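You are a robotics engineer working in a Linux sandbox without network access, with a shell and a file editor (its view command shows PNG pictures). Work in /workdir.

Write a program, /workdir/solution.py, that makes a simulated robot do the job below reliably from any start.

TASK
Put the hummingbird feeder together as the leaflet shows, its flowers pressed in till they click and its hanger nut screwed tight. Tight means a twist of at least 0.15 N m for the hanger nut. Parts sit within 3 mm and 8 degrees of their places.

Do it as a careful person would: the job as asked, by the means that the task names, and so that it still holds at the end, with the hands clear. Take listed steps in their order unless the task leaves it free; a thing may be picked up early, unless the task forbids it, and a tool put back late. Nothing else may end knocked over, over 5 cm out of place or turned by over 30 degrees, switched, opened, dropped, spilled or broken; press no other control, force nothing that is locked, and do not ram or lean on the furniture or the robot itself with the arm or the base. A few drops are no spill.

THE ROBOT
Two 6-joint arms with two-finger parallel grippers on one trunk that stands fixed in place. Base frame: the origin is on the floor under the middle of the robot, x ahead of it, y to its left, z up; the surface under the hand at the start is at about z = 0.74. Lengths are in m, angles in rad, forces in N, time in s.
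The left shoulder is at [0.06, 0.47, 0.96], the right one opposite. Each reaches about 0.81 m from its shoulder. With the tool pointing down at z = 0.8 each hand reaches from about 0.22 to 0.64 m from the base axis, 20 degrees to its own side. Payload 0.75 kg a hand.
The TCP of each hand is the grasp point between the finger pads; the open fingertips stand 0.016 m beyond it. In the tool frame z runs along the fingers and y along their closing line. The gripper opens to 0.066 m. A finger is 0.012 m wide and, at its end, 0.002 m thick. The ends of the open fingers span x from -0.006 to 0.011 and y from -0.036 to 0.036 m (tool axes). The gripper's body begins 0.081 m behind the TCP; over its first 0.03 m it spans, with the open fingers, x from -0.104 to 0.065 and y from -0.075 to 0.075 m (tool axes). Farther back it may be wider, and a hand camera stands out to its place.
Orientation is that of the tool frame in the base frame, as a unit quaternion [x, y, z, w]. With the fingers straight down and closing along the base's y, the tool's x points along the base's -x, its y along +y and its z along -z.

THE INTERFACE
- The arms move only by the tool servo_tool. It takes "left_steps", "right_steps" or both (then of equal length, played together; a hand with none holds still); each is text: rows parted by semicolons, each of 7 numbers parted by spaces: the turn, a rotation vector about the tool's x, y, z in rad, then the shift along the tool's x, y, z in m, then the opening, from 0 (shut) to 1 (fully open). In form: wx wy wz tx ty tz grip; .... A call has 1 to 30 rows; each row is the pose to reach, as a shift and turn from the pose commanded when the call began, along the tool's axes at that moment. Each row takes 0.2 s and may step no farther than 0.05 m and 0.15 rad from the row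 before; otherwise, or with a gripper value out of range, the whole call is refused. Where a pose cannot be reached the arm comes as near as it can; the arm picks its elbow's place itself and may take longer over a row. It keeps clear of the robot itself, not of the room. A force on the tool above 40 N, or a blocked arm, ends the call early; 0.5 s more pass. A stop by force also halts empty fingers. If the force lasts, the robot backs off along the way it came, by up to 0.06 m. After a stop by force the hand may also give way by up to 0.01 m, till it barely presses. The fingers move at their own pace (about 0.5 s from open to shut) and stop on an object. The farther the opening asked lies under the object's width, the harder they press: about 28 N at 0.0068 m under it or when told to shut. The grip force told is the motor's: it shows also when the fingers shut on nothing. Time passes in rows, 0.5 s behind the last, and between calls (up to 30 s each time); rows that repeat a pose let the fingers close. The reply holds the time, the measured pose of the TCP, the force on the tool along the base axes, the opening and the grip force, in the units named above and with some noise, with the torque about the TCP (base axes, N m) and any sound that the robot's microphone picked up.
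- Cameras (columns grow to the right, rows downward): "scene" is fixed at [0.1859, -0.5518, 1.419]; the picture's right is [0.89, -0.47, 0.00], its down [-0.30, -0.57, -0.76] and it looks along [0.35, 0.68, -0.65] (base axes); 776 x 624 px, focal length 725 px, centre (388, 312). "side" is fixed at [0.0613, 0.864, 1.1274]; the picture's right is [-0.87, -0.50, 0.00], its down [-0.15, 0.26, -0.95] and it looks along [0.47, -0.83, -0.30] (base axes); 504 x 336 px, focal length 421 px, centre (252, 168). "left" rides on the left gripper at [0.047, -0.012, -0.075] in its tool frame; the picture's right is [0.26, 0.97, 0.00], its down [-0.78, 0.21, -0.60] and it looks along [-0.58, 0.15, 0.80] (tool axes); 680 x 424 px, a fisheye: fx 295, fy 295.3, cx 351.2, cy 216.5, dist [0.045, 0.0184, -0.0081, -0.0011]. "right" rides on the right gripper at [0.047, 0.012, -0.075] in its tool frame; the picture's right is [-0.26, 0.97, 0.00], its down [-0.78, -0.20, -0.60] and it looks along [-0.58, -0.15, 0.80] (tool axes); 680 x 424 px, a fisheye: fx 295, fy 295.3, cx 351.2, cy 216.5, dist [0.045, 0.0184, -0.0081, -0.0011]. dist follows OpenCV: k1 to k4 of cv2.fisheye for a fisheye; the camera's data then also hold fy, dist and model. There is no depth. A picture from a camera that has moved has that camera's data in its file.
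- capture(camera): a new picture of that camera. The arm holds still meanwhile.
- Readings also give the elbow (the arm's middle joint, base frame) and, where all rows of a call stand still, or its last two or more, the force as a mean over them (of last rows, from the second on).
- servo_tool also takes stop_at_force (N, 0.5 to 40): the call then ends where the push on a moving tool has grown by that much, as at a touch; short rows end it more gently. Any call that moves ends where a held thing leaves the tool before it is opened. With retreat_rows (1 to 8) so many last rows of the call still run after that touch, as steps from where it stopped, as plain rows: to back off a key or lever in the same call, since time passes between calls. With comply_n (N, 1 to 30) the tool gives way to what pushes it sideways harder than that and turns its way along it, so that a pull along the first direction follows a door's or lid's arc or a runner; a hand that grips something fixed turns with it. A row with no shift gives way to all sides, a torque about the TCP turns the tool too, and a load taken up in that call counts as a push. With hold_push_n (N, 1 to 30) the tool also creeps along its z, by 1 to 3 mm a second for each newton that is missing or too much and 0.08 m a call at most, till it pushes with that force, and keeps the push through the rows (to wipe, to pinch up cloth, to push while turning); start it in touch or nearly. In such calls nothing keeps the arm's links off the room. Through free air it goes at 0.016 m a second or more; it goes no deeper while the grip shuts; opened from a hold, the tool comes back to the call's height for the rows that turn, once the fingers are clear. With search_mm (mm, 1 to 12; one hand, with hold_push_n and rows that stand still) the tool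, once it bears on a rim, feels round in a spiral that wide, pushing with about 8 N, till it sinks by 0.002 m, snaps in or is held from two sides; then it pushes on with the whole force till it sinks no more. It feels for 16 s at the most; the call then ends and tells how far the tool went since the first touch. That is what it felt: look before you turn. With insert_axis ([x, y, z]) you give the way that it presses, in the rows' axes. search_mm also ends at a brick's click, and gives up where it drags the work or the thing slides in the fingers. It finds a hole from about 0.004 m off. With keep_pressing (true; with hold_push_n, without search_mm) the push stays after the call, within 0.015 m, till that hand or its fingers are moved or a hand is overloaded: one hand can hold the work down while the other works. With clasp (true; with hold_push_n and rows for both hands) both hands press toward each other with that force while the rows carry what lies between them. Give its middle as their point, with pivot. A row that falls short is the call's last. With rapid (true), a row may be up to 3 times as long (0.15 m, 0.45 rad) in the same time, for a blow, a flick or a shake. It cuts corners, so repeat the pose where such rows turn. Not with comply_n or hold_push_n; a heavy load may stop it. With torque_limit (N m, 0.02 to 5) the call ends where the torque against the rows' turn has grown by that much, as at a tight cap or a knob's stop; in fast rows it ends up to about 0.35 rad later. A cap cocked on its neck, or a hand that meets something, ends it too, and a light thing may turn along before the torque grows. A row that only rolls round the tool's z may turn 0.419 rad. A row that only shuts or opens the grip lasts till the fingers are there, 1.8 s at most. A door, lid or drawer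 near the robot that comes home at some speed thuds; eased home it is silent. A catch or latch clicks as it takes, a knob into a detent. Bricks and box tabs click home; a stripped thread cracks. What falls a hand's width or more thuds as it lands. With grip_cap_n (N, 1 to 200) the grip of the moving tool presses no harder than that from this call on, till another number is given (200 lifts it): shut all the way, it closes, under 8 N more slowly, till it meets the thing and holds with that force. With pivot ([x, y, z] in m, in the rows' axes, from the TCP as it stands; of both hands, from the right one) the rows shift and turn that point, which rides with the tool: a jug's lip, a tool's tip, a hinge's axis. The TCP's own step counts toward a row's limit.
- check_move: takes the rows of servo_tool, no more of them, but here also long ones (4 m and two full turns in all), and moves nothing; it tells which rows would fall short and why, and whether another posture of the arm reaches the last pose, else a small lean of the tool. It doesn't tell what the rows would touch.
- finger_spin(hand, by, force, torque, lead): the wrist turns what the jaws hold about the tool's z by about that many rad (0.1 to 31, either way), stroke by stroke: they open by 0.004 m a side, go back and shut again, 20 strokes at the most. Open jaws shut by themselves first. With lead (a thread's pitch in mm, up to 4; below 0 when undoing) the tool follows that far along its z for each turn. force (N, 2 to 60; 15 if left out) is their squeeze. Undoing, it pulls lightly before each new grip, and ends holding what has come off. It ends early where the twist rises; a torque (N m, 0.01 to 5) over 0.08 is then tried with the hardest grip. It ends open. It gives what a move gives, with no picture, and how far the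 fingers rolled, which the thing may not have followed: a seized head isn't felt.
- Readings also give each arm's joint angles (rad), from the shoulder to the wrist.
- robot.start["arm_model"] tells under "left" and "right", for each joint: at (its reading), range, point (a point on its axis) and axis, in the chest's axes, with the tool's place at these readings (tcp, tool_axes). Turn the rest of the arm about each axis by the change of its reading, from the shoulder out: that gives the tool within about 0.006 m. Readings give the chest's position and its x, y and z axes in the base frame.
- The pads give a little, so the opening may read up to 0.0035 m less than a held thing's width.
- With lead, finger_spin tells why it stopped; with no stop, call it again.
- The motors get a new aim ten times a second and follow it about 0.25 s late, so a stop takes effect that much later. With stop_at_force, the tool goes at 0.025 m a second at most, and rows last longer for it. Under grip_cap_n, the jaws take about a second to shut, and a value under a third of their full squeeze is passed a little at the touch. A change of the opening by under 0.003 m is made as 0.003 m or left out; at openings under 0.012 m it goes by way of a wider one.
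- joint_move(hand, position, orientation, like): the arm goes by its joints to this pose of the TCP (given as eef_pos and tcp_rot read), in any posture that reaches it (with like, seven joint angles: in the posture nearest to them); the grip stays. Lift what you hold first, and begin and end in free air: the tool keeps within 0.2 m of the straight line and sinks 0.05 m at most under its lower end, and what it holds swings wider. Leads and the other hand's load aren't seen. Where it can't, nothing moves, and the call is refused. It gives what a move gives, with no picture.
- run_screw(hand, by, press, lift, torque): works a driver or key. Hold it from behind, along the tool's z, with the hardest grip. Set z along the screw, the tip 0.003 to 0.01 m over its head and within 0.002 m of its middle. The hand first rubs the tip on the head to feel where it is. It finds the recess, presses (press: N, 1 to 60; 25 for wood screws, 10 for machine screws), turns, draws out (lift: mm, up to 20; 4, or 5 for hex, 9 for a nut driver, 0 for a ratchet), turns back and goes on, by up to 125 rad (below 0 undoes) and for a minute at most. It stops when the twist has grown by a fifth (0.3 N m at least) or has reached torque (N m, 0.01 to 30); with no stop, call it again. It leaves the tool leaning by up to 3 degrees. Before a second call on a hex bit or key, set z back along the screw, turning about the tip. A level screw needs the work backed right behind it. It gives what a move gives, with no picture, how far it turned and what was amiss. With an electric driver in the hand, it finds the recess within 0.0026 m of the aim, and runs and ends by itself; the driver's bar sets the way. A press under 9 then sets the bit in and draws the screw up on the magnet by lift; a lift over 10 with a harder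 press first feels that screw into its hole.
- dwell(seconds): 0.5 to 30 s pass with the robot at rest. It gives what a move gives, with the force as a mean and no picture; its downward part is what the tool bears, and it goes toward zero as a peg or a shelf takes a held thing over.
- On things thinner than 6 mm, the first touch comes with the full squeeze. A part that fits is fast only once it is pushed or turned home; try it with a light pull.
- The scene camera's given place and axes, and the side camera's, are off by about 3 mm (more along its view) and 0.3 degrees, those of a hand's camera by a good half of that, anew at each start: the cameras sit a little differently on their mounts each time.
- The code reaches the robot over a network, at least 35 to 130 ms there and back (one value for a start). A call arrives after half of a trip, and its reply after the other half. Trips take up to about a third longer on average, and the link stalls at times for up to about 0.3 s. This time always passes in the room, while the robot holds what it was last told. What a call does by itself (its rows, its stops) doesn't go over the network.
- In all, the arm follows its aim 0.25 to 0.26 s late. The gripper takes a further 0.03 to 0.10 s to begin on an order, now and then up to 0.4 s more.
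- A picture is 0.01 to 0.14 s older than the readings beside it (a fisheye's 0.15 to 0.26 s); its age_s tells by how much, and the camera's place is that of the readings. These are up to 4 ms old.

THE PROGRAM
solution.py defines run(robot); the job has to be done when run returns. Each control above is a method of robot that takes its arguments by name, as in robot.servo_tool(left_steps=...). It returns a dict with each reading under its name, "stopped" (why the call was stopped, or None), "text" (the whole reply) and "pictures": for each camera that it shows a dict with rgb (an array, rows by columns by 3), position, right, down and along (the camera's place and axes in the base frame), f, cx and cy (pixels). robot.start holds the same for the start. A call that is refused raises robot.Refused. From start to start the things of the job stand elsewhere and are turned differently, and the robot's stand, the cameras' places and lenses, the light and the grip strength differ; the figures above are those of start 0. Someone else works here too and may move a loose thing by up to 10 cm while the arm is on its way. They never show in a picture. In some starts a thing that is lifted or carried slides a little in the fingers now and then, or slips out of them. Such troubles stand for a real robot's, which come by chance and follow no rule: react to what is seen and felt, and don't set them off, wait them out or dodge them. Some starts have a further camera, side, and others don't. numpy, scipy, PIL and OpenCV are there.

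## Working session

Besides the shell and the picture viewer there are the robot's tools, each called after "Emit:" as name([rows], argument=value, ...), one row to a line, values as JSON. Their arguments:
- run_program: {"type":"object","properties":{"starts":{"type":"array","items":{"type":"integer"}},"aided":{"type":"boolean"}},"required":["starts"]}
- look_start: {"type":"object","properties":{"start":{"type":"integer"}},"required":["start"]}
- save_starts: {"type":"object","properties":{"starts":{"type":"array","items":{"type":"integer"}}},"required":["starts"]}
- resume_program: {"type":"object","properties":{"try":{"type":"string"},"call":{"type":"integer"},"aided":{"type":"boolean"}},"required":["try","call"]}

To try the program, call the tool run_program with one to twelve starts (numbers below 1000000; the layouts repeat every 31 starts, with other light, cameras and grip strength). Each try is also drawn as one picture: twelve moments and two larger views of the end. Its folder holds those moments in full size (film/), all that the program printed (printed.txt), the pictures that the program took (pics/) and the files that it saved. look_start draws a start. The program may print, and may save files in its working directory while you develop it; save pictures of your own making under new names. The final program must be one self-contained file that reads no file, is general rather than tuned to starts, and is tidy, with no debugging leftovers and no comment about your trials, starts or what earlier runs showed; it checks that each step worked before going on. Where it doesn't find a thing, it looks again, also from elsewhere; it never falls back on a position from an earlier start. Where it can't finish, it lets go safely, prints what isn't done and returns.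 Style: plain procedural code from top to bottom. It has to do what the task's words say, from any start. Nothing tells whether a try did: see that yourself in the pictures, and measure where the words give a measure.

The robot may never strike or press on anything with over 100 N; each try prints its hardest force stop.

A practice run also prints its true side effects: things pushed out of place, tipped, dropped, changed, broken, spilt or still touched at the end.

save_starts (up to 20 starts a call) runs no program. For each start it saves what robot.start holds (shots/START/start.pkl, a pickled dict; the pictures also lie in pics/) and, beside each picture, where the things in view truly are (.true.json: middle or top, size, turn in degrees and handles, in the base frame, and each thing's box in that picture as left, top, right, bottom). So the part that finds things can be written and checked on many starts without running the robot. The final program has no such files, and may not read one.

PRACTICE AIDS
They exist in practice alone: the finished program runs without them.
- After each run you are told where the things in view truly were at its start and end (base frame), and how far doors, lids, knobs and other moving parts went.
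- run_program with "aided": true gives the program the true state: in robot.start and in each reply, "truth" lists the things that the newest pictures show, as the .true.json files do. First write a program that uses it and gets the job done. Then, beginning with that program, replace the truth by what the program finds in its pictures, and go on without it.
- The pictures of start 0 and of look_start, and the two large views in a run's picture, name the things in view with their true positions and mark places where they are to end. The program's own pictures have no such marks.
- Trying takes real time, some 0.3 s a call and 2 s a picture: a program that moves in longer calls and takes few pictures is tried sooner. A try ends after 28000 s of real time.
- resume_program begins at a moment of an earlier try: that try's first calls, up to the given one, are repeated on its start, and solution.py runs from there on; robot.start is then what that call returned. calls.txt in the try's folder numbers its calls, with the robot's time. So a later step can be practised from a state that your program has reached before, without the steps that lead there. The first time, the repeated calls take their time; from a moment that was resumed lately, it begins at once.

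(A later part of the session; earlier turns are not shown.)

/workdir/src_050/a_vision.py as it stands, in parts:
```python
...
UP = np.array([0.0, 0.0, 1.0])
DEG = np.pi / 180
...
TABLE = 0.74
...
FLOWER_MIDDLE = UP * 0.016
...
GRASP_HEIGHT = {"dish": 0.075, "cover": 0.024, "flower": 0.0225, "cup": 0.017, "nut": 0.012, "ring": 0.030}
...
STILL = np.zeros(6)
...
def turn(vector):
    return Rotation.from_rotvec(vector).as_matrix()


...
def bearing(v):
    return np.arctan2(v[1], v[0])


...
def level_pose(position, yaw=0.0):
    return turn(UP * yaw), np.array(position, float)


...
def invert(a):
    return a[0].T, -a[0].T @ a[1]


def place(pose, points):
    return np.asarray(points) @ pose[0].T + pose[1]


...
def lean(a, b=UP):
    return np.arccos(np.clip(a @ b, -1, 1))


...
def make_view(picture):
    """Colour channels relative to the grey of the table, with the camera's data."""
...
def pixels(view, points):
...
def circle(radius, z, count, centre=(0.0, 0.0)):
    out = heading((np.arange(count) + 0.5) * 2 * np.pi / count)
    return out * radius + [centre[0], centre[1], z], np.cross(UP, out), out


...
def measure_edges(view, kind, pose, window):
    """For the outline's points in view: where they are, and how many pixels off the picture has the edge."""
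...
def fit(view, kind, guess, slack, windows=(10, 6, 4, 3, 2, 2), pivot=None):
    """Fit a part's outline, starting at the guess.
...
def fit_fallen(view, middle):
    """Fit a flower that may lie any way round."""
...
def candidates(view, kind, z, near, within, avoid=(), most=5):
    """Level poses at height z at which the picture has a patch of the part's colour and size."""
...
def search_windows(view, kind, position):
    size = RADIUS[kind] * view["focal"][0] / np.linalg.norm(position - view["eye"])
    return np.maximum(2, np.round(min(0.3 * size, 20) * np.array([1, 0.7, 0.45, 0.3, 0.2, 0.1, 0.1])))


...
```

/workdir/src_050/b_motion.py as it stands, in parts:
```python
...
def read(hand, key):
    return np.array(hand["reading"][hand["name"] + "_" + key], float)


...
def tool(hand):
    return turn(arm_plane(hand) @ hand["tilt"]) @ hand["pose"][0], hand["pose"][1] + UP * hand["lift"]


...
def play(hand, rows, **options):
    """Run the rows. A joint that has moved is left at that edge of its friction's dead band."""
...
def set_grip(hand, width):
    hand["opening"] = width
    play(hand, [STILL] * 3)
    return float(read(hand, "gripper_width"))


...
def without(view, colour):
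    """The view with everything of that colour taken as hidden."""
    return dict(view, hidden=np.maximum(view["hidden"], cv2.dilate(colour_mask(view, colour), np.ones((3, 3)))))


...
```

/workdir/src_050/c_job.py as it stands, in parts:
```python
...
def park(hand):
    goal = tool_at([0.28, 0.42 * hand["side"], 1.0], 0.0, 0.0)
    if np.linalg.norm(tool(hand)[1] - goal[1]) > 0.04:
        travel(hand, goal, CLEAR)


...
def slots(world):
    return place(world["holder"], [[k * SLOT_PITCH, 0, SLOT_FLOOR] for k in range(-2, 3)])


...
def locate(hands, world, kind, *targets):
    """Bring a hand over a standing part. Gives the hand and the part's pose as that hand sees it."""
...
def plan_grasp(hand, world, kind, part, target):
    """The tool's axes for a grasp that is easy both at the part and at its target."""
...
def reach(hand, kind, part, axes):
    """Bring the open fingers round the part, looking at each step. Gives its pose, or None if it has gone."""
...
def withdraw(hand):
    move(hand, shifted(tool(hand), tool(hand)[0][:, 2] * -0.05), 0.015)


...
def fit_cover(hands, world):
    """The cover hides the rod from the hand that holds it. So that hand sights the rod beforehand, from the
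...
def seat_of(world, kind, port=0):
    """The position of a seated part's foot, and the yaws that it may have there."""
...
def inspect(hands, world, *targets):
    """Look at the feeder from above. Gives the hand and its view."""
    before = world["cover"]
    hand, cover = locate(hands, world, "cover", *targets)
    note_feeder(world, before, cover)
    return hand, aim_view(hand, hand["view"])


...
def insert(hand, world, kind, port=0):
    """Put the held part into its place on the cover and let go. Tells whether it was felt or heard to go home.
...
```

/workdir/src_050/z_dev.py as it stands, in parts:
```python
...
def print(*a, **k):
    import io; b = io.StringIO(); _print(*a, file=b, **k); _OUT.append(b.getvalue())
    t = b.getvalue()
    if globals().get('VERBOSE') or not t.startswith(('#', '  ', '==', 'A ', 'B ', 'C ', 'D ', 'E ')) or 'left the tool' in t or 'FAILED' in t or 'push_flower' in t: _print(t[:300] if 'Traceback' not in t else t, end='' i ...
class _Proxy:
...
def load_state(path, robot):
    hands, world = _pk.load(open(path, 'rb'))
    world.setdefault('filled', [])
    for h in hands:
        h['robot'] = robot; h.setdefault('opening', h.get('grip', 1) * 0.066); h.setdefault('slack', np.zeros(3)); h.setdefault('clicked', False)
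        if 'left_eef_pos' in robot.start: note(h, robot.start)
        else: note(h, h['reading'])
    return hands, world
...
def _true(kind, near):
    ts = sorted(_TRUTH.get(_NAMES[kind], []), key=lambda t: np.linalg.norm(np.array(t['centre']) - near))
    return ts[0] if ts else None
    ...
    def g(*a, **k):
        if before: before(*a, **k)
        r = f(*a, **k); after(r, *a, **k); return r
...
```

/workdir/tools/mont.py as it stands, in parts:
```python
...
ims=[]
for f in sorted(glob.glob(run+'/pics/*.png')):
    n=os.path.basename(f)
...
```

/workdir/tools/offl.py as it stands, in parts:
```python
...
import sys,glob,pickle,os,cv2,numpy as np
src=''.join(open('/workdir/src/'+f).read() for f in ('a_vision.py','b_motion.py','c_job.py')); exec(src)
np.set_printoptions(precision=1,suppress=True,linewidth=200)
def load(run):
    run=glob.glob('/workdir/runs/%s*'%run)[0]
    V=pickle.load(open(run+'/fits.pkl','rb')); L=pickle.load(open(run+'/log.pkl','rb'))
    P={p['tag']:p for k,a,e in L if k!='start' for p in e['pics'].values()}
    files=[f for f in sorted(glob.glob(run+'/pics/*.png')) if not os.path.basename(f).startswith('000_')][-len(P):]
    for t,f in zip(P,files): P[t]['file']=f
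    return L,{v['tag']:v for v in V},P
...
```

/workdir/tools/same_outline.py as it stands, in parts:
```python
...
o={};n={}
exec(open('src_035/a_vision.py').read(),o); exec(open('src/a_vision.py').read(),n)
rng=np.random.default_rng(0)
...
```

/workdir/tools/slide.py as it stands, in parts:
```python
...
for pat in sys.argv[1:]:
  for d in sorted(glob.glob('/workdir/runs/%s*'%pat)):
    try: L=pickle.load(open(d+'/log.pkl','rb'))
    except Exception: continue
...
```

```bash
cd /workdir && cat exp/e_nut.py; cat > exp/state.py <<'EOF'
STATE = '/workdir/runs/050_start125/fit_cover.pkl'
EOF
cat > exp/e_depth.py <<'EOF'

def run(robot):
    hands, world = load_state(STATE, robot)
    left, right = hands
    inspect([left], world); park(left); inspect([right], world)
    for k in (0, 1, 2, 3):
        world['flower'] = level_pose(sorted(slots(world), key=lambda s: s[1])[k])
        hand, part = locate([right], world, 'flower', world['cover'][1])
        axes = plan_grasp(hand, world, 'flower', part, seat_of(world, 'flower', k)[0] + UP * .0225)
        for dz, cap in ((0.006, 200), (0.004, 200), (0.002, 200), (0.0, 200), (-0.002, 200), (-0.002, 8)):
            GRASP_HEIGHT['flower'] = 0.0225 + dz
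            seen = reach(hand, 'flower', part, axes)
            if seen is None: print('F none'); continue
            part = seen
            def rel():
                t = _true('flower', tool(hand)[1]); c = np.array(t['centre'])
                return '%s t%s y%.0f' % (place(invert(tool(hand)), c + UP * 0.012) * 1e3, t['tilt'], t['yaw'])
            est = place(invert(tool(hand)), part[1] + UP * .024) * 1e3
            a = rel(); hand['opening'] = 0.0
            play(hand, [STILL] * (3 if cap > 100 else 8), grip_cap_n=cap)
            s = 'F k%d dz%.0f cap%d tilt%.0f est%s | %s -> %s w%.1f g%.0f' % (k, dz * 1e3, cap, lean(-axes[:, 2]) / DEG, est, a, rel(), read(hand, 'gripper_width') * 1e3, read(hand, 'gripper_force'))
            if cap < 100:
                play(hand, [STILL] * 5, grip_cap_n=200); s += ' -> %s w%.1f' % (rel(), read(hand, 'gripper_width') * 1e3)
            print(s)
            set_grip(hand, 0.042)
        withdraw(hand)
EOF
./build.sh src/c_job.py exp/state.py exp/e_depth.py
```

```text
_pick = pick
_done = [not RING]
def pick(hands, world, kind, target):
    hand = _pick(hands, world, kind, target)
    if not _done[0]:
        _done[0] = True
        sink(hand); let_go(hand, 0.06)
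        move(hand, shifted(tool(hand), UP * 0.026), 0.01, 2)
        print('F ring grip', set_grip(hand, 0.0))
        rise(hand, 0.035)
    return hand


def run(robot):
    hands, world = load_state(STATE, robot)
    try:
        fit_nut(hands, world)
        print('F nut on', _tstr('nut', world['cover'][1]))
        if not RING: screw_nut(hands, world)
    except Unfinished as e:
        print('F unfinished', e)
    for hand in hands: park(hand)
1617 solution.py
```

Emit:
resume_program(try="050_start125", call=83, aided=true)

```text
start 125: the program ran to its end; ended at 489 s after 299 calls; force stops 0; side effects: none; picture: runs/051_start125/film.png
truly, at the start (base frame, m): feeder dish middle [0.468, 0.126, 0.789], turned -110.0 degrees; feeder cover middle [0.567, 0.369, 0.755], turned -90.0 degrees; ant moat cup middle [0.635, -0.069, 0.754], turned -54.0 degrees; flower port middle [0.334, -0.092, 0.761], turned -63.0 degrees; flower port middle [0.355, -0.134, 0.761], turned -63.0 degrees; flower port middle [0.376, -0.176, 0.761], turned -63.0 degrees; flower port middle [0.397, -0.218, 0.761], turned -63.0 degrees; flower port middle [0.418, -0.26, 0.761], turned -63.0 degrees; hanger nut middle [0.596, -0.224, 0.766], turned -60.0 degrees; flower holder middle [0.376, -0.176, 0.749], turned -63.0 degrees
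truly, at the end (base frame, m): feeder dish middle [0.32, 0.071, 0.789], turned -120.0 degrees; feeder cover middle [0.32, 0.072, 0.782], turned -134.0 degrees; ant moat cup middle [0.635, -0.069, 0.754], turned -54.0 degrees; flower port middle [0.334, -0.09, 0.761], turned -63.0 degrees; flower port middle [0.356, -0.131, 0.761], turned -66.0 degrees; flower port middle [0.377, -0.173, 0.761], turned -64.0 degrees; flower port middle [0.398, -0.216, 0.761], turned -61.0 degrees; flower port middle [0.419, -0.257, 0.761], turned -54.0 degrees; hanger nut middle [0.596, -0.224, 0.766], turned -60.0 degrees; flower holder middle [0.376, -0.173, 0.749], turned -63.0 degrees
0 g33
F k0 dz4 cap200 tilt18 est[ 3.5  0.  11.2] | [ 4.7  2.7 11.6] t0 y-63 -> [ 4.   2.7 11.1] t1 y-63 w23.0 g33
F k0 dz2 cap200 tilt18 est[2.7 0.7 9.9] | [4.1 3.1 9.9] t0 y-63 -> [3.7 3.8 8.8] t8 y-61 w22.6 g33
F k0 dz0 cap200 tilt18 est[1.1 0.7 6.3] | [2.8 2.6 5.9] t0 y-61 -> [3.1 2.1 6.3] t2 y-60 w22.6 g33
F k0 dz-2 cap200 tilt18 est[1.3 1.3 5.7] | [3.  3.1 5.2] t0 y-60 -> [2.7 3.5 4.4] t7 y-56 w21.8 g33
F k0 dz-2 cap8 tilt18 est[1.8 1.2 5.7] | [3.3 3.8 5.3] t0 y-56 -> [4.  2.5 3.2] t4 y-54 w21.5 g9 -> [4.1 2.4 3.2] t4 y-54 w21.1
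F k1 dz6 cap200 tilt25 est[ 4.8  1.5 11.4] | [ 6.1  3.9 12.1] t0 y-63 -> [ 5.9  2.9 11.8] t2 y-63 w22.6 g33
F k1 dz4 cap200 tilt25 est[ 4.3 -0.8 11. ] | [ 5.6  1.5 11.8] t0 y-63 -> [ 5.3  2.4 10.8] t1 y-64 w22.6 g33
F k1 dz2 cap200 tilt25 est[2.  0.6 8.9] | [3.2 2.7 9.8] t0 y-65 -> [3.4 2.4 9.7] t1 y-65 w22.6 g33
F k1 dz0 cap200 tilt25 est[2.4 0.7 7.9] | [4.2 3.  8.4] t0 y-65 -> [4.  3.  7.7] t5 y-65 w22.6 g33
F k1 dz-2 cap200 tilt25 est[0.3 1.4 5. ] | [1.9 3.2 5.2] t0 y-65 -> [-0.2  3.5  2. ] t9 y-60 w20.7 g33
F k1 dz-2 cap8 tilt25 est[ 1.6 -0.5  6. ] | [2.7 1.9 7.3] t0 y-60 -> [2.2 1.9 7. ] t0 y-61 w23.8 g7 -> [2.4 2.2 6.9] t0 y-61 w23.0
F k2 dz6 cap200 tilt18 est[ 4.9  0.2 11.9] | [ 5.5  1.8 12.4] t0 y-63 -> [ 6.4  1.5 12.3] t1 y-62 w22.6 g33
F k2 dz4 cap200 tilt18 est[4.2 1.9 9.8] | [ 4.6  4.1 10.8] t0 y-62 -> [ 4.6  3.9 10.1] t10 y-61 w22.2 g33
F k2 dz2 cap200 tilt18 est[2.1 1.  8. ] | [2.6 2.4 9.2] t0 y-62 -> [2.8 2.6 8. ] t6 y-61 w22.6 g33
F k2 dz0 cap200 tilt18 est[2.  0.6 7. ] | [3.3 2.8 7.4] t0 y-61 -> [1.8 2.1 3.7] t5 y-64 w21.1 g33
F k2 dz-2 cap200 tilt18 est[ 2.7 -1.   6.4] | [3.6 1.1 6.5] t0 y-64 -> [3.7 1.9 6. ] t1 y-64 w22.6 g33
F k2 dz-2 cap8 tilt18 est[ 0.9 -0.5  4.6] | [1.8 1.2 5.2] t0 y-64 -> [1.7 1.2 4. ] t2 y-64 w21.5 g9 -> [1.7 1.1 4. ] t2 y-64 w21.1
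F k3 dz6 cap200 tilt5 est[ 2.9  1.  14.5] | [ 3.   2.3 16.1] t0 y-63 -> [ 2.5  1.4 15. ] t5 y-64 w22.6 g33
F k3 dz4 cap200 tilt5 est[ 2.6  0.6 12.1] | [ 2.8  1.9 13.6] t0 y-64 -> [ 2.7  1.6 12.4] t6 y-65 w22.6 g32
F k3 dz2 cap200 tilt5 est[2.  0.9 9.2] | [ 1.4  2.5 11.5] t0 y-65 -> [ 1.7  0.8 10. ] t5 y-65 w22.6 g33
F k3 dz0 cap200 tilt5 est[2.2 0.7 5.7] | [1.7 2.7 8.1] t0 y-65 -> [1.4 2.2 6.9] t5 y-66 w21.8 g33
F k3 dz-2 cap200 tilt5 est[2.9 0.7 4.4] | [2.4 1.9 6.6] t0 y-66 -> [3.7 1.1 6.5] t3 y-66 w21.5 g33
F k3 dz-2 cap8 tilt5 est[2.  0.7 5.2] | [2.  2.  7.1] t0 y-66 -> [ 1.2 -0.2  7.3] t0 y-66 w23.4 g6 -> [0.8 0.4 7.5] t0 y-66 w22.6
END rel 60 dish -120
```

```bash
cd /workdir && python3 - <<'EOF'
import glob,re,numpy as np
for d in sorted(glob.glob('runs/0[345]*/dev.txt')):
    prev=None
    for l in open(d):
        m=re.match(r'#(\d+)\s+refit (\w+) w([\d.]+) (\w+) d\[(.*?)\] rot\[(.*?)\]',l)
        if 'reach' in l: prev=None
        if 'left the tool' in l: print(d[5:-8],l.strip()[:100])
        if m:
            v=np.array(m[5].split(),float)
            if (prev is None and v[2]>1.5) or (prev is not None and v[2]-prev[2]>1.8): print(d[5:-8],l.strip()[:110], prev)
            prev=v
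EOF
```

```text
033_start7 #107  refit flower w21.2 True d[-1.7  0.5  0.2] rot[-0.7 -0.  -6. ] sc 0.71 / cover 0.58 [ 1.4 -0.7 -3.7]
033_start7 #262  refit flower w22.9 True d[ 0.4 -0.4 -0.4] rot[1.1 0.  3.1] sc 0.66 / cover 0.62 [ 2.3  1.4 -3.3]
033_start8 [34 servo_tool] stopped in row 6 (left hand): the held thing left the tool; the commanded pose is no
033_start8 #98  refit cover w28.3 True d[-0.2  0.3  5. ] rot[-0.1  1.5 -8.6] sc 0.74 / cover 0.74 [ 0.4  0.2 -0.1]
036_start18 #299  refit flower w21.5 True d[-1.6 -0.4 -0.1] rot[ 0.  -0.  -0.2] sc 0.73 / cover 0.63 [ 1.1  1.1 -3.3]
039_start18 #59  refit flower w21.8 True d[ 0.1  1.1 -0. ] rot[-0.5  0.  -2.6] sc 0.77 / cover 0.67 [ 2.   2.7 -2.8]
039_start18 #90  refit flower w21.8 True d[-2.2 -0.2  0.7] rot[ 0.6 -0.   1.4] sc 0.75 / cover 0.50 [-0.7 -2.6 -2.1]
040_start18 #176  refit flower w22.6 True d[-1.   1.3  0.2] rot[2.9 0.  4.7] sc 0.65 / cover 0.75 [ 0.1  1.5 -1.9]
040_start18 #226  refit flower w22.6 True d[ 0.7  0.1 -0.3] rot[-0.4  0.1 -1.5] sc 0.67 / cover 0.62 [ 3.1 -1.  -3.1]
048_start118 #141  refit flower w22.4 True d[-1.4  0.4  0.5] rot[ 0.3 -0.   0.7] sc 0.68 / cover 0.66 [ 1.  -0.9 -3.4]
048_start122 #102  refit flower w20.7 True d[-2.9 -0.5  0.5] rot[ 1.3 -0.   4.9] sc 0.75 / cover 0.75 [-1.3  0.5 -3.2]
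050_start126 #100  refit flower w22.5 True d[ 2.3 -0.2 -3.8] rot[-0.1 -0.9 -1.9] sc 0.72 / cover 0.77 [ 2.7 -0.2 -5.8]
050_start127 #130  refit flower w21.2 True d[-2.2 -1.6  0.2] rot[ 0.  -0.  -0.1] sc 0.71 / cover 0.73 [ 0.1 -2.  -3.8]
050_start128 #104  refit flower w21.6 True d[-2.3  0.7  0.1] rot[-0.2 -0.  -2.2] sc 0.56 / cover 0.76 [ 0.6 -1.5 -3.4]
050_start153 [121 servo_tool] stopped in row 8 (right hand): the held thing left the tool; the commanded pose is 
```

```bash
cd /workdir
cat tools/fallen.py; ls tools | tail -20; ls runs/050_start152/pics | tail -5; cat runs/050_start152/pics/$(ls runs/050_start152/pics | tail -2 | head -1)
```

```text
# fallen.py run : 6-DoF fits on the shots of e_drop
import sys,glob,pickle,time,numpy as np,cv2
sys.path.insert(0,'/workdir'); from solution import *
np.set_printoptions(precision=1,suppress=True,linewidth=200)
ims=[]
for r in sys.argv[1:]:
  for t,d,cam,rgb,truth in pickle.load(open(glob.glob('runs/%s*'%r)[0]+'/shots.pkl','rb')):
    v=make_view(dict(rgb=rgb,right=[1,0,0],down=[0,1,0],along=[0,0,1],position=[0,0,0],f=1,cx=0,cy=0)); v.update(cam)
    c=np.array(t['centre']); t0=time.time()
    for g in candidates(v,'flower',TABLE+.018,c,.25,()):
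        R=fit_fallen(v,g[1]+UP*.009); P=R['pose']; m=place(P,UP*.012)
        fl=[x for x in truth if x['name']=='flower port']; n=min(fl,key=lambda x:np.linalg.norm(m-x['centre']))
        print('d%.1f'%d,'*' if np.linalg.norm(c-n['centre'])<.002 else ' ','dist %3.0f'%(np.linalg.norm(m-v['eye'])*1e3),'sc %.2f shown %.2f'%(R['score'],R['shown']),'err',(m-n['centre'])*1e3,'tilt %3.0f/%3d'%(lean(P[0][:,2])/DEG,n['tilt']),'stem %4.0f yaw %4d'%(bearing(-P[0][:,2])/DEG,n['yaw']),'n',len(ims))
        pts,ac,off,found,shown=measure_edges(v,'free flower',P,2); u=pixels(v,m).astype(int); S=3
        im=cv2.copyMakeBorder(rgb[...,::-1].copy(),40,40,40,40,0); u=np.clip(u,0,[679,423]); im=cv2.resize(im[u[1]+10:u[1]+70,u[0]+10:u[0]+70],None,fx=S,fy=S,interpolation=cv2.INTER_CUBIC)
        for q,ok in zip(pixels(v,pts),found&(abs(off)<1)): cv2.circle(im,tuple(int(x) for x in ((q-u+30.5)*S-.5)*16),16,(0,160,0) if ok else (255,0,0),-1,cv2.LINE_AA,4)
        cv2.putText(im,'%d %.2f'%(len(ims),R['score']),(2,12),0,.4,(255,0,255),1); ims.append(im)
    print('   %.1f s'%(time.time()-t0))
while len(ims)%8: ims.append(ims[0]*0)
cv2.imwrite('view/m.png',np.vstack([np.hstack(ims[i:i+8]) for i in range(0,len(ims),8)]))
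plot.py
port.py
rev.py
rng.py
rodtip.py
rodtip2.py
same_outline.py
scores.py
scores2.py
slide.py
slips.py
steps.py
summ.py
t_find.py
t_scene.py
t_watch.py
tau.py
touch.py
tries.py
vis.py
472_right.png
474_right.json
474_right.png
492_right.json
492_right.png
{"position": [0.5648, -0.2038, 0.8091], "right": [-0.597, 0.7999, 0.0614], "down": [0.4067, 0.2358, 0.8826], "along": [0.6915, 0.5519, -0.466], "f": 295.0, "cx": 351.2, "cy": 216.5, "fy": 295.3, "dist": [0.045, 0.0184, -0.0081, -0.0011], "model": "fisheye", "age_s": 0.231}
```

```bash
cd /workdir && cat > tools/views.py <<'EOF'
# offline access to the views of dev runs
import sys,glob,pickle,json,os,cv2,numpy as np
sys.path.insert(0,'/workdir')
ns={}
exec(''.join(open('/workdir/src/%s.py'%n).read() for n in ('a_vision','b_motion','c_job')),ns)
globals().update({k:v for k,v in ns.items() if not k.startswith('__')})
np.set_printoptions(precision=1,suppress=True,linewidth=200)
def views(pat,kinds):
    for run in sorted(glob.glob('/workdir/runs/%s*'%pat)):
        try: V=pickle.load(open(run+'/fits.pkl','rb')); L=pickle.load(open(run+'/log.pkl','rb'))
        except Exception: continue
        tags=[p['tag'] for k,a,e in L if k!='start' for p in e['pics'].values()]
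        files=[f for f in sorted(glob.glob(run+'/pics/*.png')) if not os.path.basename(f).startswith('000_')][-len(tags):]
        F=dict(zip(tags,files))
        for v in V:
            for f in v['fits'].values():
                if f['kind'] in kinds and v['tag'] in F and 'scene' not in v['tag']:
                    n=int(v['tag'][:3]); h=v['tag'][4:]
                    def load(v=v,f=f):
                        p=json.load(open(F[v['tag']][:-4]+'.json')); p['rgb']=cv2.imread(F[v['tag']])[...,::-1].copy()
                        w=make_view(p); w['axes'],w['eye']=f['cam']
                        w['pivot']=w['eye']+w['axes']@(ns['np'].array(p['pivot_cam']) if 'pivot_cam' in p else pivot_cam(h))
                        w['bgr']=p['rgb'][...,::-1]
                        return w
                    yield run[14:],n,h,f,load,L
def pivot_cam(h):
    s=1 if h=='left' else -1
    A=np.array([[0.26*s,0.97,0],[-0.78,0.21*s,-0.60],[-0.58,0.15*s,0.80]])
    return A@-np.array([0.047,-0.012*s,-0.075])
def overlay(view,kind,pose,txt='',half=60,S=3):
    pts,ac,off,found,shown=measure_edges(view,kind,pose,2); u=np.clip(pixels(view,pts).mean(0).astype(int),0,[679,423])
    im=cv2.copyMakeBorder(view['bgr'].copy(),half,half,half,half,0); im=cv2.resize(im[u[1]:u[1]+2*half,u[0]:u[0]+2*half],None,fx=S,fy=S,interpolation=cv2.INTER_CUBIC)
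    for q,ok,sh in zip(pixels(view,pts),found&(abs(off)<1),shown):
        if sh: cv2.circle(im,tuple(int(x) for x in ((q-u+half+.5)*S-.5)*16),20,(0,160,0) if ok else (255,0,0),-1,cv2.LINE_AA,4)
    cv2.putText(im,txt,(2,12),0,.4,(255,0,255),1); return im
def sheet(ims,cols,out='/workdir/view/m.png'):
    while len(ims)%cols: ims.append(ims[0]*0)
    cv2.imwrite(out,np.vstack([np.hstack(ims[i:i+cols]) for i in range(0,len(ims),cols)]))
EOF
cat > /tmp/t1.py <<'EOF'
import sys; sys.path.insert(0,'/workdir/tools')
from views import *
for pat in ('048','050'):
  for run,n,h,f,load,L in views(pat,('nut',)):
    P=f['pose']; d=np.linalg.norm(P[1]-f['cam'][1])
    if P[1][2]>0.752 or d>0.19: continue
    v=load(); g=(turn(UP*bearing(P[0][:,0])),P[1]); W=search_windows(v,'nut',g[1]); s=''
    for t in (0.001,0.03):
        r=fit(v,'nut',g,(t,0.3,0.03,0.004),W,v['pivot']); s+=' | %.2f tilt%s d%s'%(r['score'],r['change'][:2]/DEG,(r['pose'][1]-g[1])*1e3)
    print(run,n,'d%.0f was %.2f'%(d*1e3,f['score']),s)
EOF
python3 /tmp/t1.py
```

```text
048_start118 354 d179 was 0.75  | 0.75 tilt[ 0. -0.] d[ 0.1 -0.1 -0.1] | 0.80 tilt[1.7 0.1] d[ 0.9  0.1 -1. ]
048_start118 356 d130 was 0.67  | 0.67 tilt[ 0. -0.] d[-0.  0.  0.] | 0.73 tilt[1.8 0.3] d[ 0.2  0.7 -0.1]
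048_start118 361 d102 was 0.64  | 0.64 tilt[ 0. -0.] d[-0.  0.  0.] | 0.67 tilt[2.  0.4] d[ 0.5  0.6 -0.2]
048_start119 389 d177 was 0.89  | 0.91 tilt[-0. -0.] d[ 0.1  0.  -0.1] | 0.89 tilt[-1.  0.] d[ 0.5 -0.1 -0.5]
048_start119 391 d124 was 0.77  | 0.78 tilt[-0. -0.] d[-0. -0.  0.] | 0.79 tilt[-1.  -0.2] d[ 0.3 -0.5 -0.1]
048_start119 398 d100 was 0.73  | 0.73 tilt[-0. -0.] d[0. 0. 0.] | 0.73 tilt[-0.7 -0.2] d[ 0.2 -0.3  0. ]
048_start120 349 d181 was 0.80  | 0.79 tilt[-0.  0.] d[ 0.  0. -0.] | 0.91 tilt[-0.7  1. ] d[-0.3  0.1 -1.2]
048_start120 351 d137 was 0.74  | 0.72 tilt[-0.  0.] d[-0. -0.  0.] | 0.85 tilt[-0.8  1.1] d[-0.4  0.1 -0.9]
048_start120 362 d111 was 0.63  | 0.63 tilt[-0.  0.] d[ 0.  0. -0.] | 0.72 tilt[-1.  1.] d[-0.3 -0.1 -0.5]
048_start121 371 d179 was 0.62  | 0.64 tilt[-0. -0.] d[ 0.1  0.1 -0.1] | 0.87 tilt[-1.3 -3. ] d[-1.1 -2.9  3.5]
048_start121 373 d125 was 0.45  | 0.44 tilt[-0. -0.] d[ 0.1  0.  -0.1] | 0.75 tilt[-1.4 -3.5] d[ 0.  -2.5  2. ]
048_start121 392 d104 was 0.46  | 0.40 tilt[-0. -0.] d[ 0.1  0.2 -0. ] | 0.69 tilt[-1.2 -3.1] d[ 0.1 -1.7  1.2]
048_start121 407 d183 was 0.61  | 0.63 tilt[-0. -0.] d[ 0.3  0.2 -0.4] | 0.86 tilt[-1.9 -2.8] d[-0.7 -2.9  3.4]
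048_start121 409 d120 was 0.50  | 0.50 tilt[-0. -0.] d[ 0.8  2.1 -2.1] | 0.77 tilt[-1.4 -3.2] d[ 0.7 -0.3 -0.2]
048_start121 428 d104 was 0.46  | 0.47 tilt[-0. -0.] d[-0.  0. -0.] | 0.68 tilt[-0.9 -3.1] d[ 0.1 -1.6  1.1]
048_start121 449 d104 was 0.62  | 0.56 tilt[0. 0.] d[ 1.4 -0.4  0.2] | 0.65 tilt[0.5 2.1] d[ 0.  -0.   0.1]
048_start122 297 d170 was 0.68  | 0.62 tilt[-0. -0.] d[ 1.7  1.9 -5. ] | 0.93 tilt[ 1.  -3.4] d[ 1.8  0.9 -1.5]
048_start122 299 d133 was 0.58  | 0.57 tilt[-0. -0.] d[ 0.1  0.1 -0.1] | 0.86 tilt[ 1.  -3.5] d[-3.  -3.8  5.5]
048_start122 319 d174 was 0.66  | 0.66 tilt[-0. -0.] d[-0.1 -0.   0.1] | 0.91 tilt[ 1.3 -3.3] d[ 0.  -0.8  3.1]
048_start122 321 d132 was 0.58  | 0.58 tilt[-0. -0.] d[ 0.  0. -0.] | 0.74 tilt[-0.5 -2.6] d[-0.2 -1.8  2. ]
048_start122 340 d104 was 0.57  | 0.56 tilt[-0. -0.] d[-0.  0. -0.] | 0.70 tilt[ 0.1 -2.7] d[ 0.1 -1.3  1.1]
048_start122 362 d174 was 0.63  | 0.62 tilt[-0. -0.] d[-0.1 -0.1  0.2] | 0.93 tilt[ 1.5 -3.4] d[ 0.2 -0.6  3. ]
048_start122 364 d135 was 0.64  | 0.65 tilt[-0. -0.] d[ 0.  0. -0.] | 0.83 tilt[ 1.  -3.5] d[-3.4 -3.9  5.9]
048_start122 383 d103 was 0.54  | 0.54 tilt[-0. -0.] d[-0. -0.  0.] | 0.74 tilt[ 0.1 -2.6] d[ 0.1 -1.2  1.1]
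048_start122 406 d170 was 0.67  | 0.58 tilt[-0. -0.] d[ 0.6  0.6 -1.5] | 0.90 tilt[ 1.2 -3.4] d[1.1 0.1 0.6]
048_start122 408 d136 was 0.62  | 0.60 tilt[-0. -0.] d[-0. -0. -0.] | 0.73 tilt[-0.3 -2.5] d[-0.6 -2.   2.6]
048_start122 427 d103 was 0.49  | 0.49 tilt[-0. -0.] d[-0. -0.  0.] | 0.70 tilt[ 0.3 -2.8] d[ 0.  -1.1  1.1]
048_start122 443 d175 was 0.71  | 0.69 tilt[-0. -0.] d[-0. -0.  0.] | 0.89 tilt[ 1.  -2.7] d[-0.3 -0.5  2.9]
048_start122 445 d132 was 0.72  | 0.72 tilt[-0. -0.] d[-0.  0.  0.] | 0.79 tilt[-0.  -2.2] d[-0.5 -1.1  1.6]
048_start123 345 d178 was 0.82  | 0.82 tilt[0. 0.] d[ 0.  0. -0.] | 0.87 tilt[-1.3  2.1] d[ 0.9  0.6 -2.3]
048_start123 347 d127 was 0.64  | 0.64 tilt[0. 0.] d[-0. -0.  0.] | 0.79 tilt[-1.5  2.2] d[ 0.2  0.  -0.9]
048_start123 353 d101 was 0.62  | 0.62 tilt[-0.  0.] d[ 0.  0. -0.] | 0.78 tilt[-1.4  1.7] d[-0.2 -0.4 -0.2]
050_start124 285 d178 was 0.86  | 0.86 tilt[0. 0.] d[-0.  -0.   0.1] | 0.93 tilt[1.2 0.4] d[ 0.3  0.7 -1.4]
050_start124 287 d136 was 0.84  | 0.84 tilt[0. 0.] d[ 0. -0. -0.] | 0.89 tilt[0.9 0.6] d[-0.1  0.5 -0.4]
050_start124 293 d108 was 0.69  | 0.68 tilt[0. 0.] d[ 0.  0. -0.] | 0.74 tilt[0.9 0. ] d[-0.1  0.5  0. ]
050_start126 377 d180 was 0.89  | 0.90 tilt[-0. -0.] d[-0.  0.  0.] | 0.89 tilt[-0.1 -0.1] d[-0.   0.   0.1]
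050_start126 379 d137 was 0.69  | 0.70 tilt[ 0. -0.] d[ 0. -0. -0.] | 0.76 tilt[1.8 0.8] d[ 0.7  0.2 -1. ]
050_start126 384 d105 was 0.66  | 0.67 tilt[ 0. -0.] d[-0.  0.  0.] | 0.69 tilt[1.3 0.7] d[ 0.2  0.4 -0.3]
050_start127 324 d177 was 0.00  | 0.00 tilt[0. 0.] d[0. 0. 0.] | 0.00 tilt[0. 0.] d[0. 0. 0.]
050_start127 333 d180 was 0.87  | 0.85 tilt[-0.  0.] d[ 0.  0. -0.] | 0.88 tilt[-0.8  0.5] d[ 0.4  0.3 -1. ]
050_start127 335 d128 was 0.75  | 0.72 tilt[-0.  0.] d[-0. -0. -0.] | 0.82 tilt[-1.1  0.3] d[ 0.3 -0.1 -0.4]
050_start127 340 d105 was 0.72  | 0.72 tilt[-0.  0.] d[-0. -0.  0.] | 0.80 tilt[-0.9  0.5] d[ 0.2 -0.2 -0.2]
050_start128 312 d167 was 0.82  | 0.82 tilt[0. 0.] d[ 0.   0.  -0.1] | 0.84 tilt[-0.4  0.7] d[ 0.2  0.2 -0.4]
050_start128 314 d125 was 0.72  | 0.72 tilt[0. 0.] d[-0. -0.  0.] | 0.76 tilt[-0.6  0.7] d[ 0.  -0.  -0.2]
050_start128 319 d99 was 0.71  | 0.71 tilt[0. 0.] d[ 0. -0. -0.] | 0.69 tilt[-0.1  0.9] d[-0.2  0.1 -0. ]
050_start129 309 d188 was 0.86  | 0.86 tilt[0. 0.] d[ 0.1  0.  -0.1] | 0.87 tilt[0.3 0.9] d[ 0.2  0.6 -0.9]
050_start129 311 d130 was 0.80  | 0.79 tilt[0. 0.] d[-0.  0.  0.] | 0.78 tilt[0.3 0.3] d[-0.1  0.2 -0.1]
050_start129 315 d107 was 0.78  | 0.79 tilt[0. 0.] d[0. 0. 0.] | 0.77 tilt[0.1 0.7] d[-0.2  0.2 -0.1]
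050_start152 365 d169 was 0.62  | 0.55 tilt[-0. -0.] d[ 1.8  3.  -4.6] | 0.88 tilt[-0.8 -3.8] d[ 0.6 -0.1 -0.2]
050_start152 367 d128 was 0.44  | 0.43 tilt[-0. -0.] d[ 0.  0. -0.] | 0.74 tilt[-1.  -3.8] d[-0.6 -3.   3.1]
050_start152 382 d101 was 0.38  | 0.38 tilt[-0. -0.] d[-0. -0.  0.] | 0.72 tilt[-0.7 -3.8] d[-0.  -2.1  1.4]
050_start152 388 d179 was 0.48  | 0.49 tilt[-0. -0.] d[ 0.2  0.1 -0.3] | 0.94 tilt[-0.8 -3.6] d[-1.2 -3.1  4.7]
050_start152 390 d126 was 0.37  | 0.40 tilt[-0. -0.] d[-4.2 -5.   1.9] | 0.75 tilt[-1.3 -3.4] d[-4.1 -7.2  3.7]
050_start152 396 d178 was 0.48  | 0.52 tilt[-0. -0.] d[ 0.2  0.2 -0.3] | 0.90 tilt[-0.8 -3.7] d[-1.1 -3.   4.4]
050_start152 398 d131 was 0.40  | 0.41 tilt[-0. -0.] d[-2.8 -3.9  1.6] | 0.78 tilt[-1.3 -3.5] d[-2.9 -6.5  3.6]
050_start152 404 d179 was 0.52  | 0.53 tilt[-0. -0.] d[ 0.2  0.2 -0.3] | 0.91 tilt[-0.6 -3.7] d[-1.3 -3.1  4.7]
050_start152 406 d122 was 0.42  | 0.43 tilt[-0. -0.] d[-1.4 -1.5  0.4] | 0.76 tilt[-1.2 -3.5] d[-1.2 -3.8  2.3]
050_start152 418 d101 was 0.39  | 0.38 tilt[-0. -0.] d[ 0. -0. -0.] | 0.66 tilt[-1.1 -3.5] d[ 0.3 -1.9  1.2]
050_start152 424 d179 was 0.54  | 0.55 tilt[-0. -0.] d[ 0.2  0.2 -0.4] | 0.94 tilt[-0.5 -3.6] d[-1.2 -2.9  4.6]
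050_start152 426 d122 was 0.44  | 0.42 tilt[-0. -0.] d[-0.1 -0.1  0.1] | 0.75 tilt[-1.2 -3.4] d[-0.  -2.4  1.8]
050_start152 444 d101 was 0.38  | 0.35 tilt[-0. -0.] d[-0. -0.  0.] | 0.67 tilt[-1.1 -3.2] d[ 0.5 -1.7  0.9]
```

```bash
cd /workdir && cat > /tmp/t2.py <<'EOF'
import sys; sys.path.insert(0,'/workdir/tools')
from views import *
K=sys.argv[1]
for pat in ('048','050'):
  last=None
  for run,n,h,f,load,L in views(pat,(K,)):
    P=f['pose']; d=np.linalg.norm(P[1]-f['cam'][1])
    if P[1][2]>0.752 or d>0.3 or f['score']<.2: continue
    v=load(); g=(turn(UP*bearing(P[0][:,0])),P[1]); W=search_windows(v,K,g[1]); s=''
    a=fit(v,K,g,(.001,0.3,0.03,0.004),W,v['pivot']); r=fit(v,K,g,(.04,0.3,0.03,0.004),W,v['pivot'])
    print(('\n'+run if run!=last else '')+' | %s d%.0f %.2f>%.2f %s'%(h[0],d*1e3,a['score'],r['score'],r['change'][:2]/DEG),end=''); last=run
EOF
python3 /tmp/t2.py cup; echo; python3 /tmp/t2.py holder; echo; grep -c "lowered flower True" runs/04[8]*/dev.txt runs/050*/dev.txt | tr '\n' ' '; grep -c "lowered flower False" runs/04[8]*/dev.txt runs/050*/dev.txt | tr '\n' ' '
```

```text
048_start118 | r d258 0.95>0.95 [0.  0.2] | r d179 0.96>0.96 [0.4 0.3] | r d133 0.94>0.94 [0.6 0.2] | r d108 0.93>0.95 [0.6 0.2]
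048_start119 | r d255 0.91>0.91 [-0.4 -0.2] | r d177 0.94>0.94 [-0.4 -0.1] | r d132 0.93>0.93 [-0.3 -0.1] | r d107 0.93>0.93 [-0.4 -0.1]
048_start120 | r d274 0.95>0.95 [-0.2  0.4] | r d182 0.95>0.94 [0.5 0.7] | r d135 0.95>0.94 [0.3 0.7] | r d110 0.92>0.94 [0.3 0.8]
048_start121 | r d276 0.96>0.96 [-0.5 -1.4] | r d177 0.89>0.94 [-1.4 -1.7] | r d132 0.84>0.93 [-1.5 -1.5] | r d108 0.64>0.92 [-1.5 -1.6]
048_start122 | r d277 0.95>0.95 [-0.4 -0.2] | r d174 0.88>0.95 [-1.5 -1.6] | r d130 0.72>0.94 [-1.5 -1.6] | r d105 0.62>0.91 [-1.4 -1.6]
048_start123 | r d262 0.96>0.96 [0.2 1. ] | r d177 0.93>0.93 [0.4 1.2] | r d132 0.91>0.93 [0.3 1.2] | r d107 0.80>0.94 [0.3 1.1]
050_start124 | r d260 0.93>0.94 [-0.1 -0.1] | r d182 0.93>0.93 [-0.4 -0.3] | r d136 0.93>0.93 [-0.4 -0.3] | r d111 0.90>0.94 [-0.4 -0.3]
050_start126 | r d269 0.94>0.94 [ 0.3 -0.3] | r d178 0.93>0.93 [ 0.  -0.3] | r d134 0.96>0.96 [-0.  -0.2] | r d107 0.96>0.96 [ 0.  -0.3]
050_start127 | r d254 0.94>0.94 [ 0.3 -0. ] | r d179 0.94>0.94 [0.4 0.3] | r d136 0.93>0.93 [0.4 0.1] | r d110 0.89>0.90 [0.4 0.1]
050_start128 | r d254 0.93>0.93 [0.  0.9] | r d179 0.86>0.94 [-1.7  1.6] | r d131 0.70>0.94 [-1.6  1.6] | r d104 0.59>0.92 [-1.5  1.5]
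050_start129 | r d276 0.95>0.95 [-0.  -0.4] | r d179 0.95>0.95 [-0.2 -0.6] | r d134 0.94>0.94 [-0.3 -0.7] | r d108 0.89>0.93 [-0.2 -0.6]
050_start152 | r d271 0.79>0.79 [-1.  -1.1] | r d171 0.89>0.94 [-1.7 -1.2] | r d129 0.80>0.94 [-1.6 -1.4] | r d103 0.61>0.94 [-1.6 -1.5]

048_start118 | r d263 0.85>0.86 [ 0.7 -0.1]
048_start119 | r d251 0.71>0.83 [-1.3 -3.2]
048_start120 | r d253 0.84>0.84 [-1.6 -0.2]
048_start121 | r d255 0.63>0.86 [ 0.3 -5.2]
048_start122 | r d254 0.55>0.85 [ 3.3 -1.4]
048_start123 | r d253 0.75>0.83 [ 4.1 -8. ]
050_start124 | r d255 0.76>0.78 [ 1.2 -1.3]
050_start125 | r d258 0.72>0.85 [ 3.8 -0.8]
050_start126 | r d252 0.93>0.91 [ 0.3 -1. ]
050_start127 | r d252 0.55>0.84 [ 3.  -3.9]
050_start128 | r d257 0.84>0.86 [ 1.1 -3.8]
050_start129 | r d258 0.86>0.87 [  3.6 -12. ]
050_start152 | r d251 0.55>0.89 [ 1.5 -3.5]
050_start153 | r d252 0.66>0.87 [ 3.4 -3.4] | r d246 0.79>0.91 [ 0.7 -2.6]
runs/048_start118/dev.txt:5 runs/048_start119/dev.txt:5 runs/048_start120/dev.txt:5 runs/048_start121/dev.txt:5 runs/048_start122/dev.txt:5 runs/048_start123/dev.txt:5 runs/050_start124/dev.txt:5 runs/050_start125/dev.txt:3 runs/050_start126/dev.txt:5 runs/050_start127/dev.txt:5 runs/050_start128/dev.txt:5 runs/050_start129/dev.txt:5 runs/050_start152/dev.txt:5 runs/050_start153/dev.txt:0 runs/048_start118/dev.txt:3 runs/048_start119/dev.txt:6 runs/048_start120/dev.txt:5 runs/048_start121/dev.txt:4 runs/048_start122/dev.txt:0 runs/048_start123/dev.txt:2 runs/050_start124/dev.txt:0 runs/050_start125/dev.txt:1 runs/050_start126/dev.txt:6 runs/050_start127/dev.txt:1 runs/050_start128/dev.txt:1 runs/050_start129/dev.txt:1 runs/050_start152/dev.txt:1 runs/050_start153/dev.txt:0 
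```

```bash
cd /workdir && cat > /tmp/t3.py <<'EOF'
import sys; sys.path.insert(0,'/workdir/tools')
from views import *
import collections
B=collections.defaultdict(list)
for pat in ('035','040','048','050'):
  best={}
  for run,n,h,f,load,L in views(pat,('flower',)):
    P=f['pose']; d=np.linalg.norm(P[1]-f['cam'][1])
    if P[1][2]>0.765 or f['score']<.3 or P[1][1]>0.0: continue
    if (run,n) not in best or best[run,n][0]<f['score']: best[run,n]=(f['score'],d)
  for (run,n),(s,d) in best.items(): B[int(np.digitize(d,[.115,.15,.21]))].append((round(s,2),run[-3:],n))
for k in sorted(B):
    v=sorted(B[k]); print(k,len(v),'median',v[len(v)//2][0],' '.join('%.2f:%s/%d'%x for x in v[:14]))
EOF
python3 /tmp/t3.py
cat > /tmp/t4.py <<'EOF'
import sys; sys.path.insert(0,'/workdir/tools')
from views import *
ims=[]; seen=set()
for run,n,h,f,load,L in views('050_start153',('free flower',)):
    if n<150 or n>180 or n in seen: continue
    seen.add(n); v=load(); m=np.array([.429,-.021,.752]); d=np.linalg.norm(m-v['eye'])
    c=candidates(v,'flower',TABLE+.004,m,.03,(),3)
    if not c: print(n,'no cand'); continue
    s=''
    for w in (v,without(v,'red')):
        r=fit_fallen(w,c[0][1]+UP*.009); P=r['pose']
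        t='%.2f t%.0f s%.0f'%(r['score'],lean(P[0][:,2])/DEG,bearing(-P[0][:,2])/DEG); s+=' | %s %s shown %.2f'%(t,place(P,FLOWER_MIDDLE)*1e3,r['shown'])
        ims.append(overlay(w,'free flower',P,'%d %s'%(n,t),55,2))
    print(n,h,'d%.0f'%(d*1e3),s)
sheet(ims,6)
EOF
python3 /tmp/t4.py
```

```text
0 79 median 0.72 0.47:128/211 0.54:129/167 0.55:152/137 0.56:118/133 0.56:t18/158 0.58:t13/91 0.60:152/282 0.62:125/136 0.62:t20/89 0.63:t18/199 0.64:128/250 0.64:t11/172 0.65:119/92 0.65:t18/284
1 152 median 0.79 0.34:125/253 0.41:125/242 0.43:125/261 0.43:125/287 0.50:t11/254 0.52:125/275 0.56:126/92 0.56:126/126 0.61:129/136 0.64:121/135 0.65:120/283 0.65:126/165 0.66:121/236 0.67:118/126
2 118 median 0.86 0.52:125/259 0.57:125/251 0.59:125/240 0.59:125/273 0.60:125/285 0.73:t12/123 0.74:126/86 0.77:t12/87 0.77:t16/106 0.78:127/85 0.78:128/133 0.78:128/164 0.78:t14/224 0.79:t11/165
3 120 median 0.89 0.46:125/283 0.52:125/238 0.54:125/257 0.56:125/271 0.61:125/249 0.75:t18/146 0.77:128/131 0.77:128/200 0.79:126/84 0.81:t20/111 0.82:128/162 0.82:129/126 0.83:129/92 0.83:t15/239
153 no cand
155 right d168  | 0.55 t174 s159 [437.6 -18.5 743.4] shown 1.00 | 0.64 t54 s168 [426.3 -15.3 754.8] shown 0.72
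157 right d126  | 0.44 t78 s168 [433.6 -18.2 738.3] shown 1.00 | 0.53 t85 s167 [429.7 -16.2 749.5] shown 0.66
160 no cand
164 no cand
166 left d170  | 0.60 t46 s157 [432.1 -25.8 757.6] shown 1.00 | 0.60 t83 s163 [433.5 -25.8 755.7] shown 0.68
168 left d129  | 0.30 t3 s-138 [456.9 -23.3 741.1] shown 1.00 | 0.52 t78 s163 [434.  -25.4 754.5] shown 0.71
173 no cand
177 no cand
179 left d168  | 0.51 t83 s162 [433.9 -25.6 753.3] shown 1.00 | 0.56 t74 s163 [436.1 -25.5 749.9] shown 0.61
```

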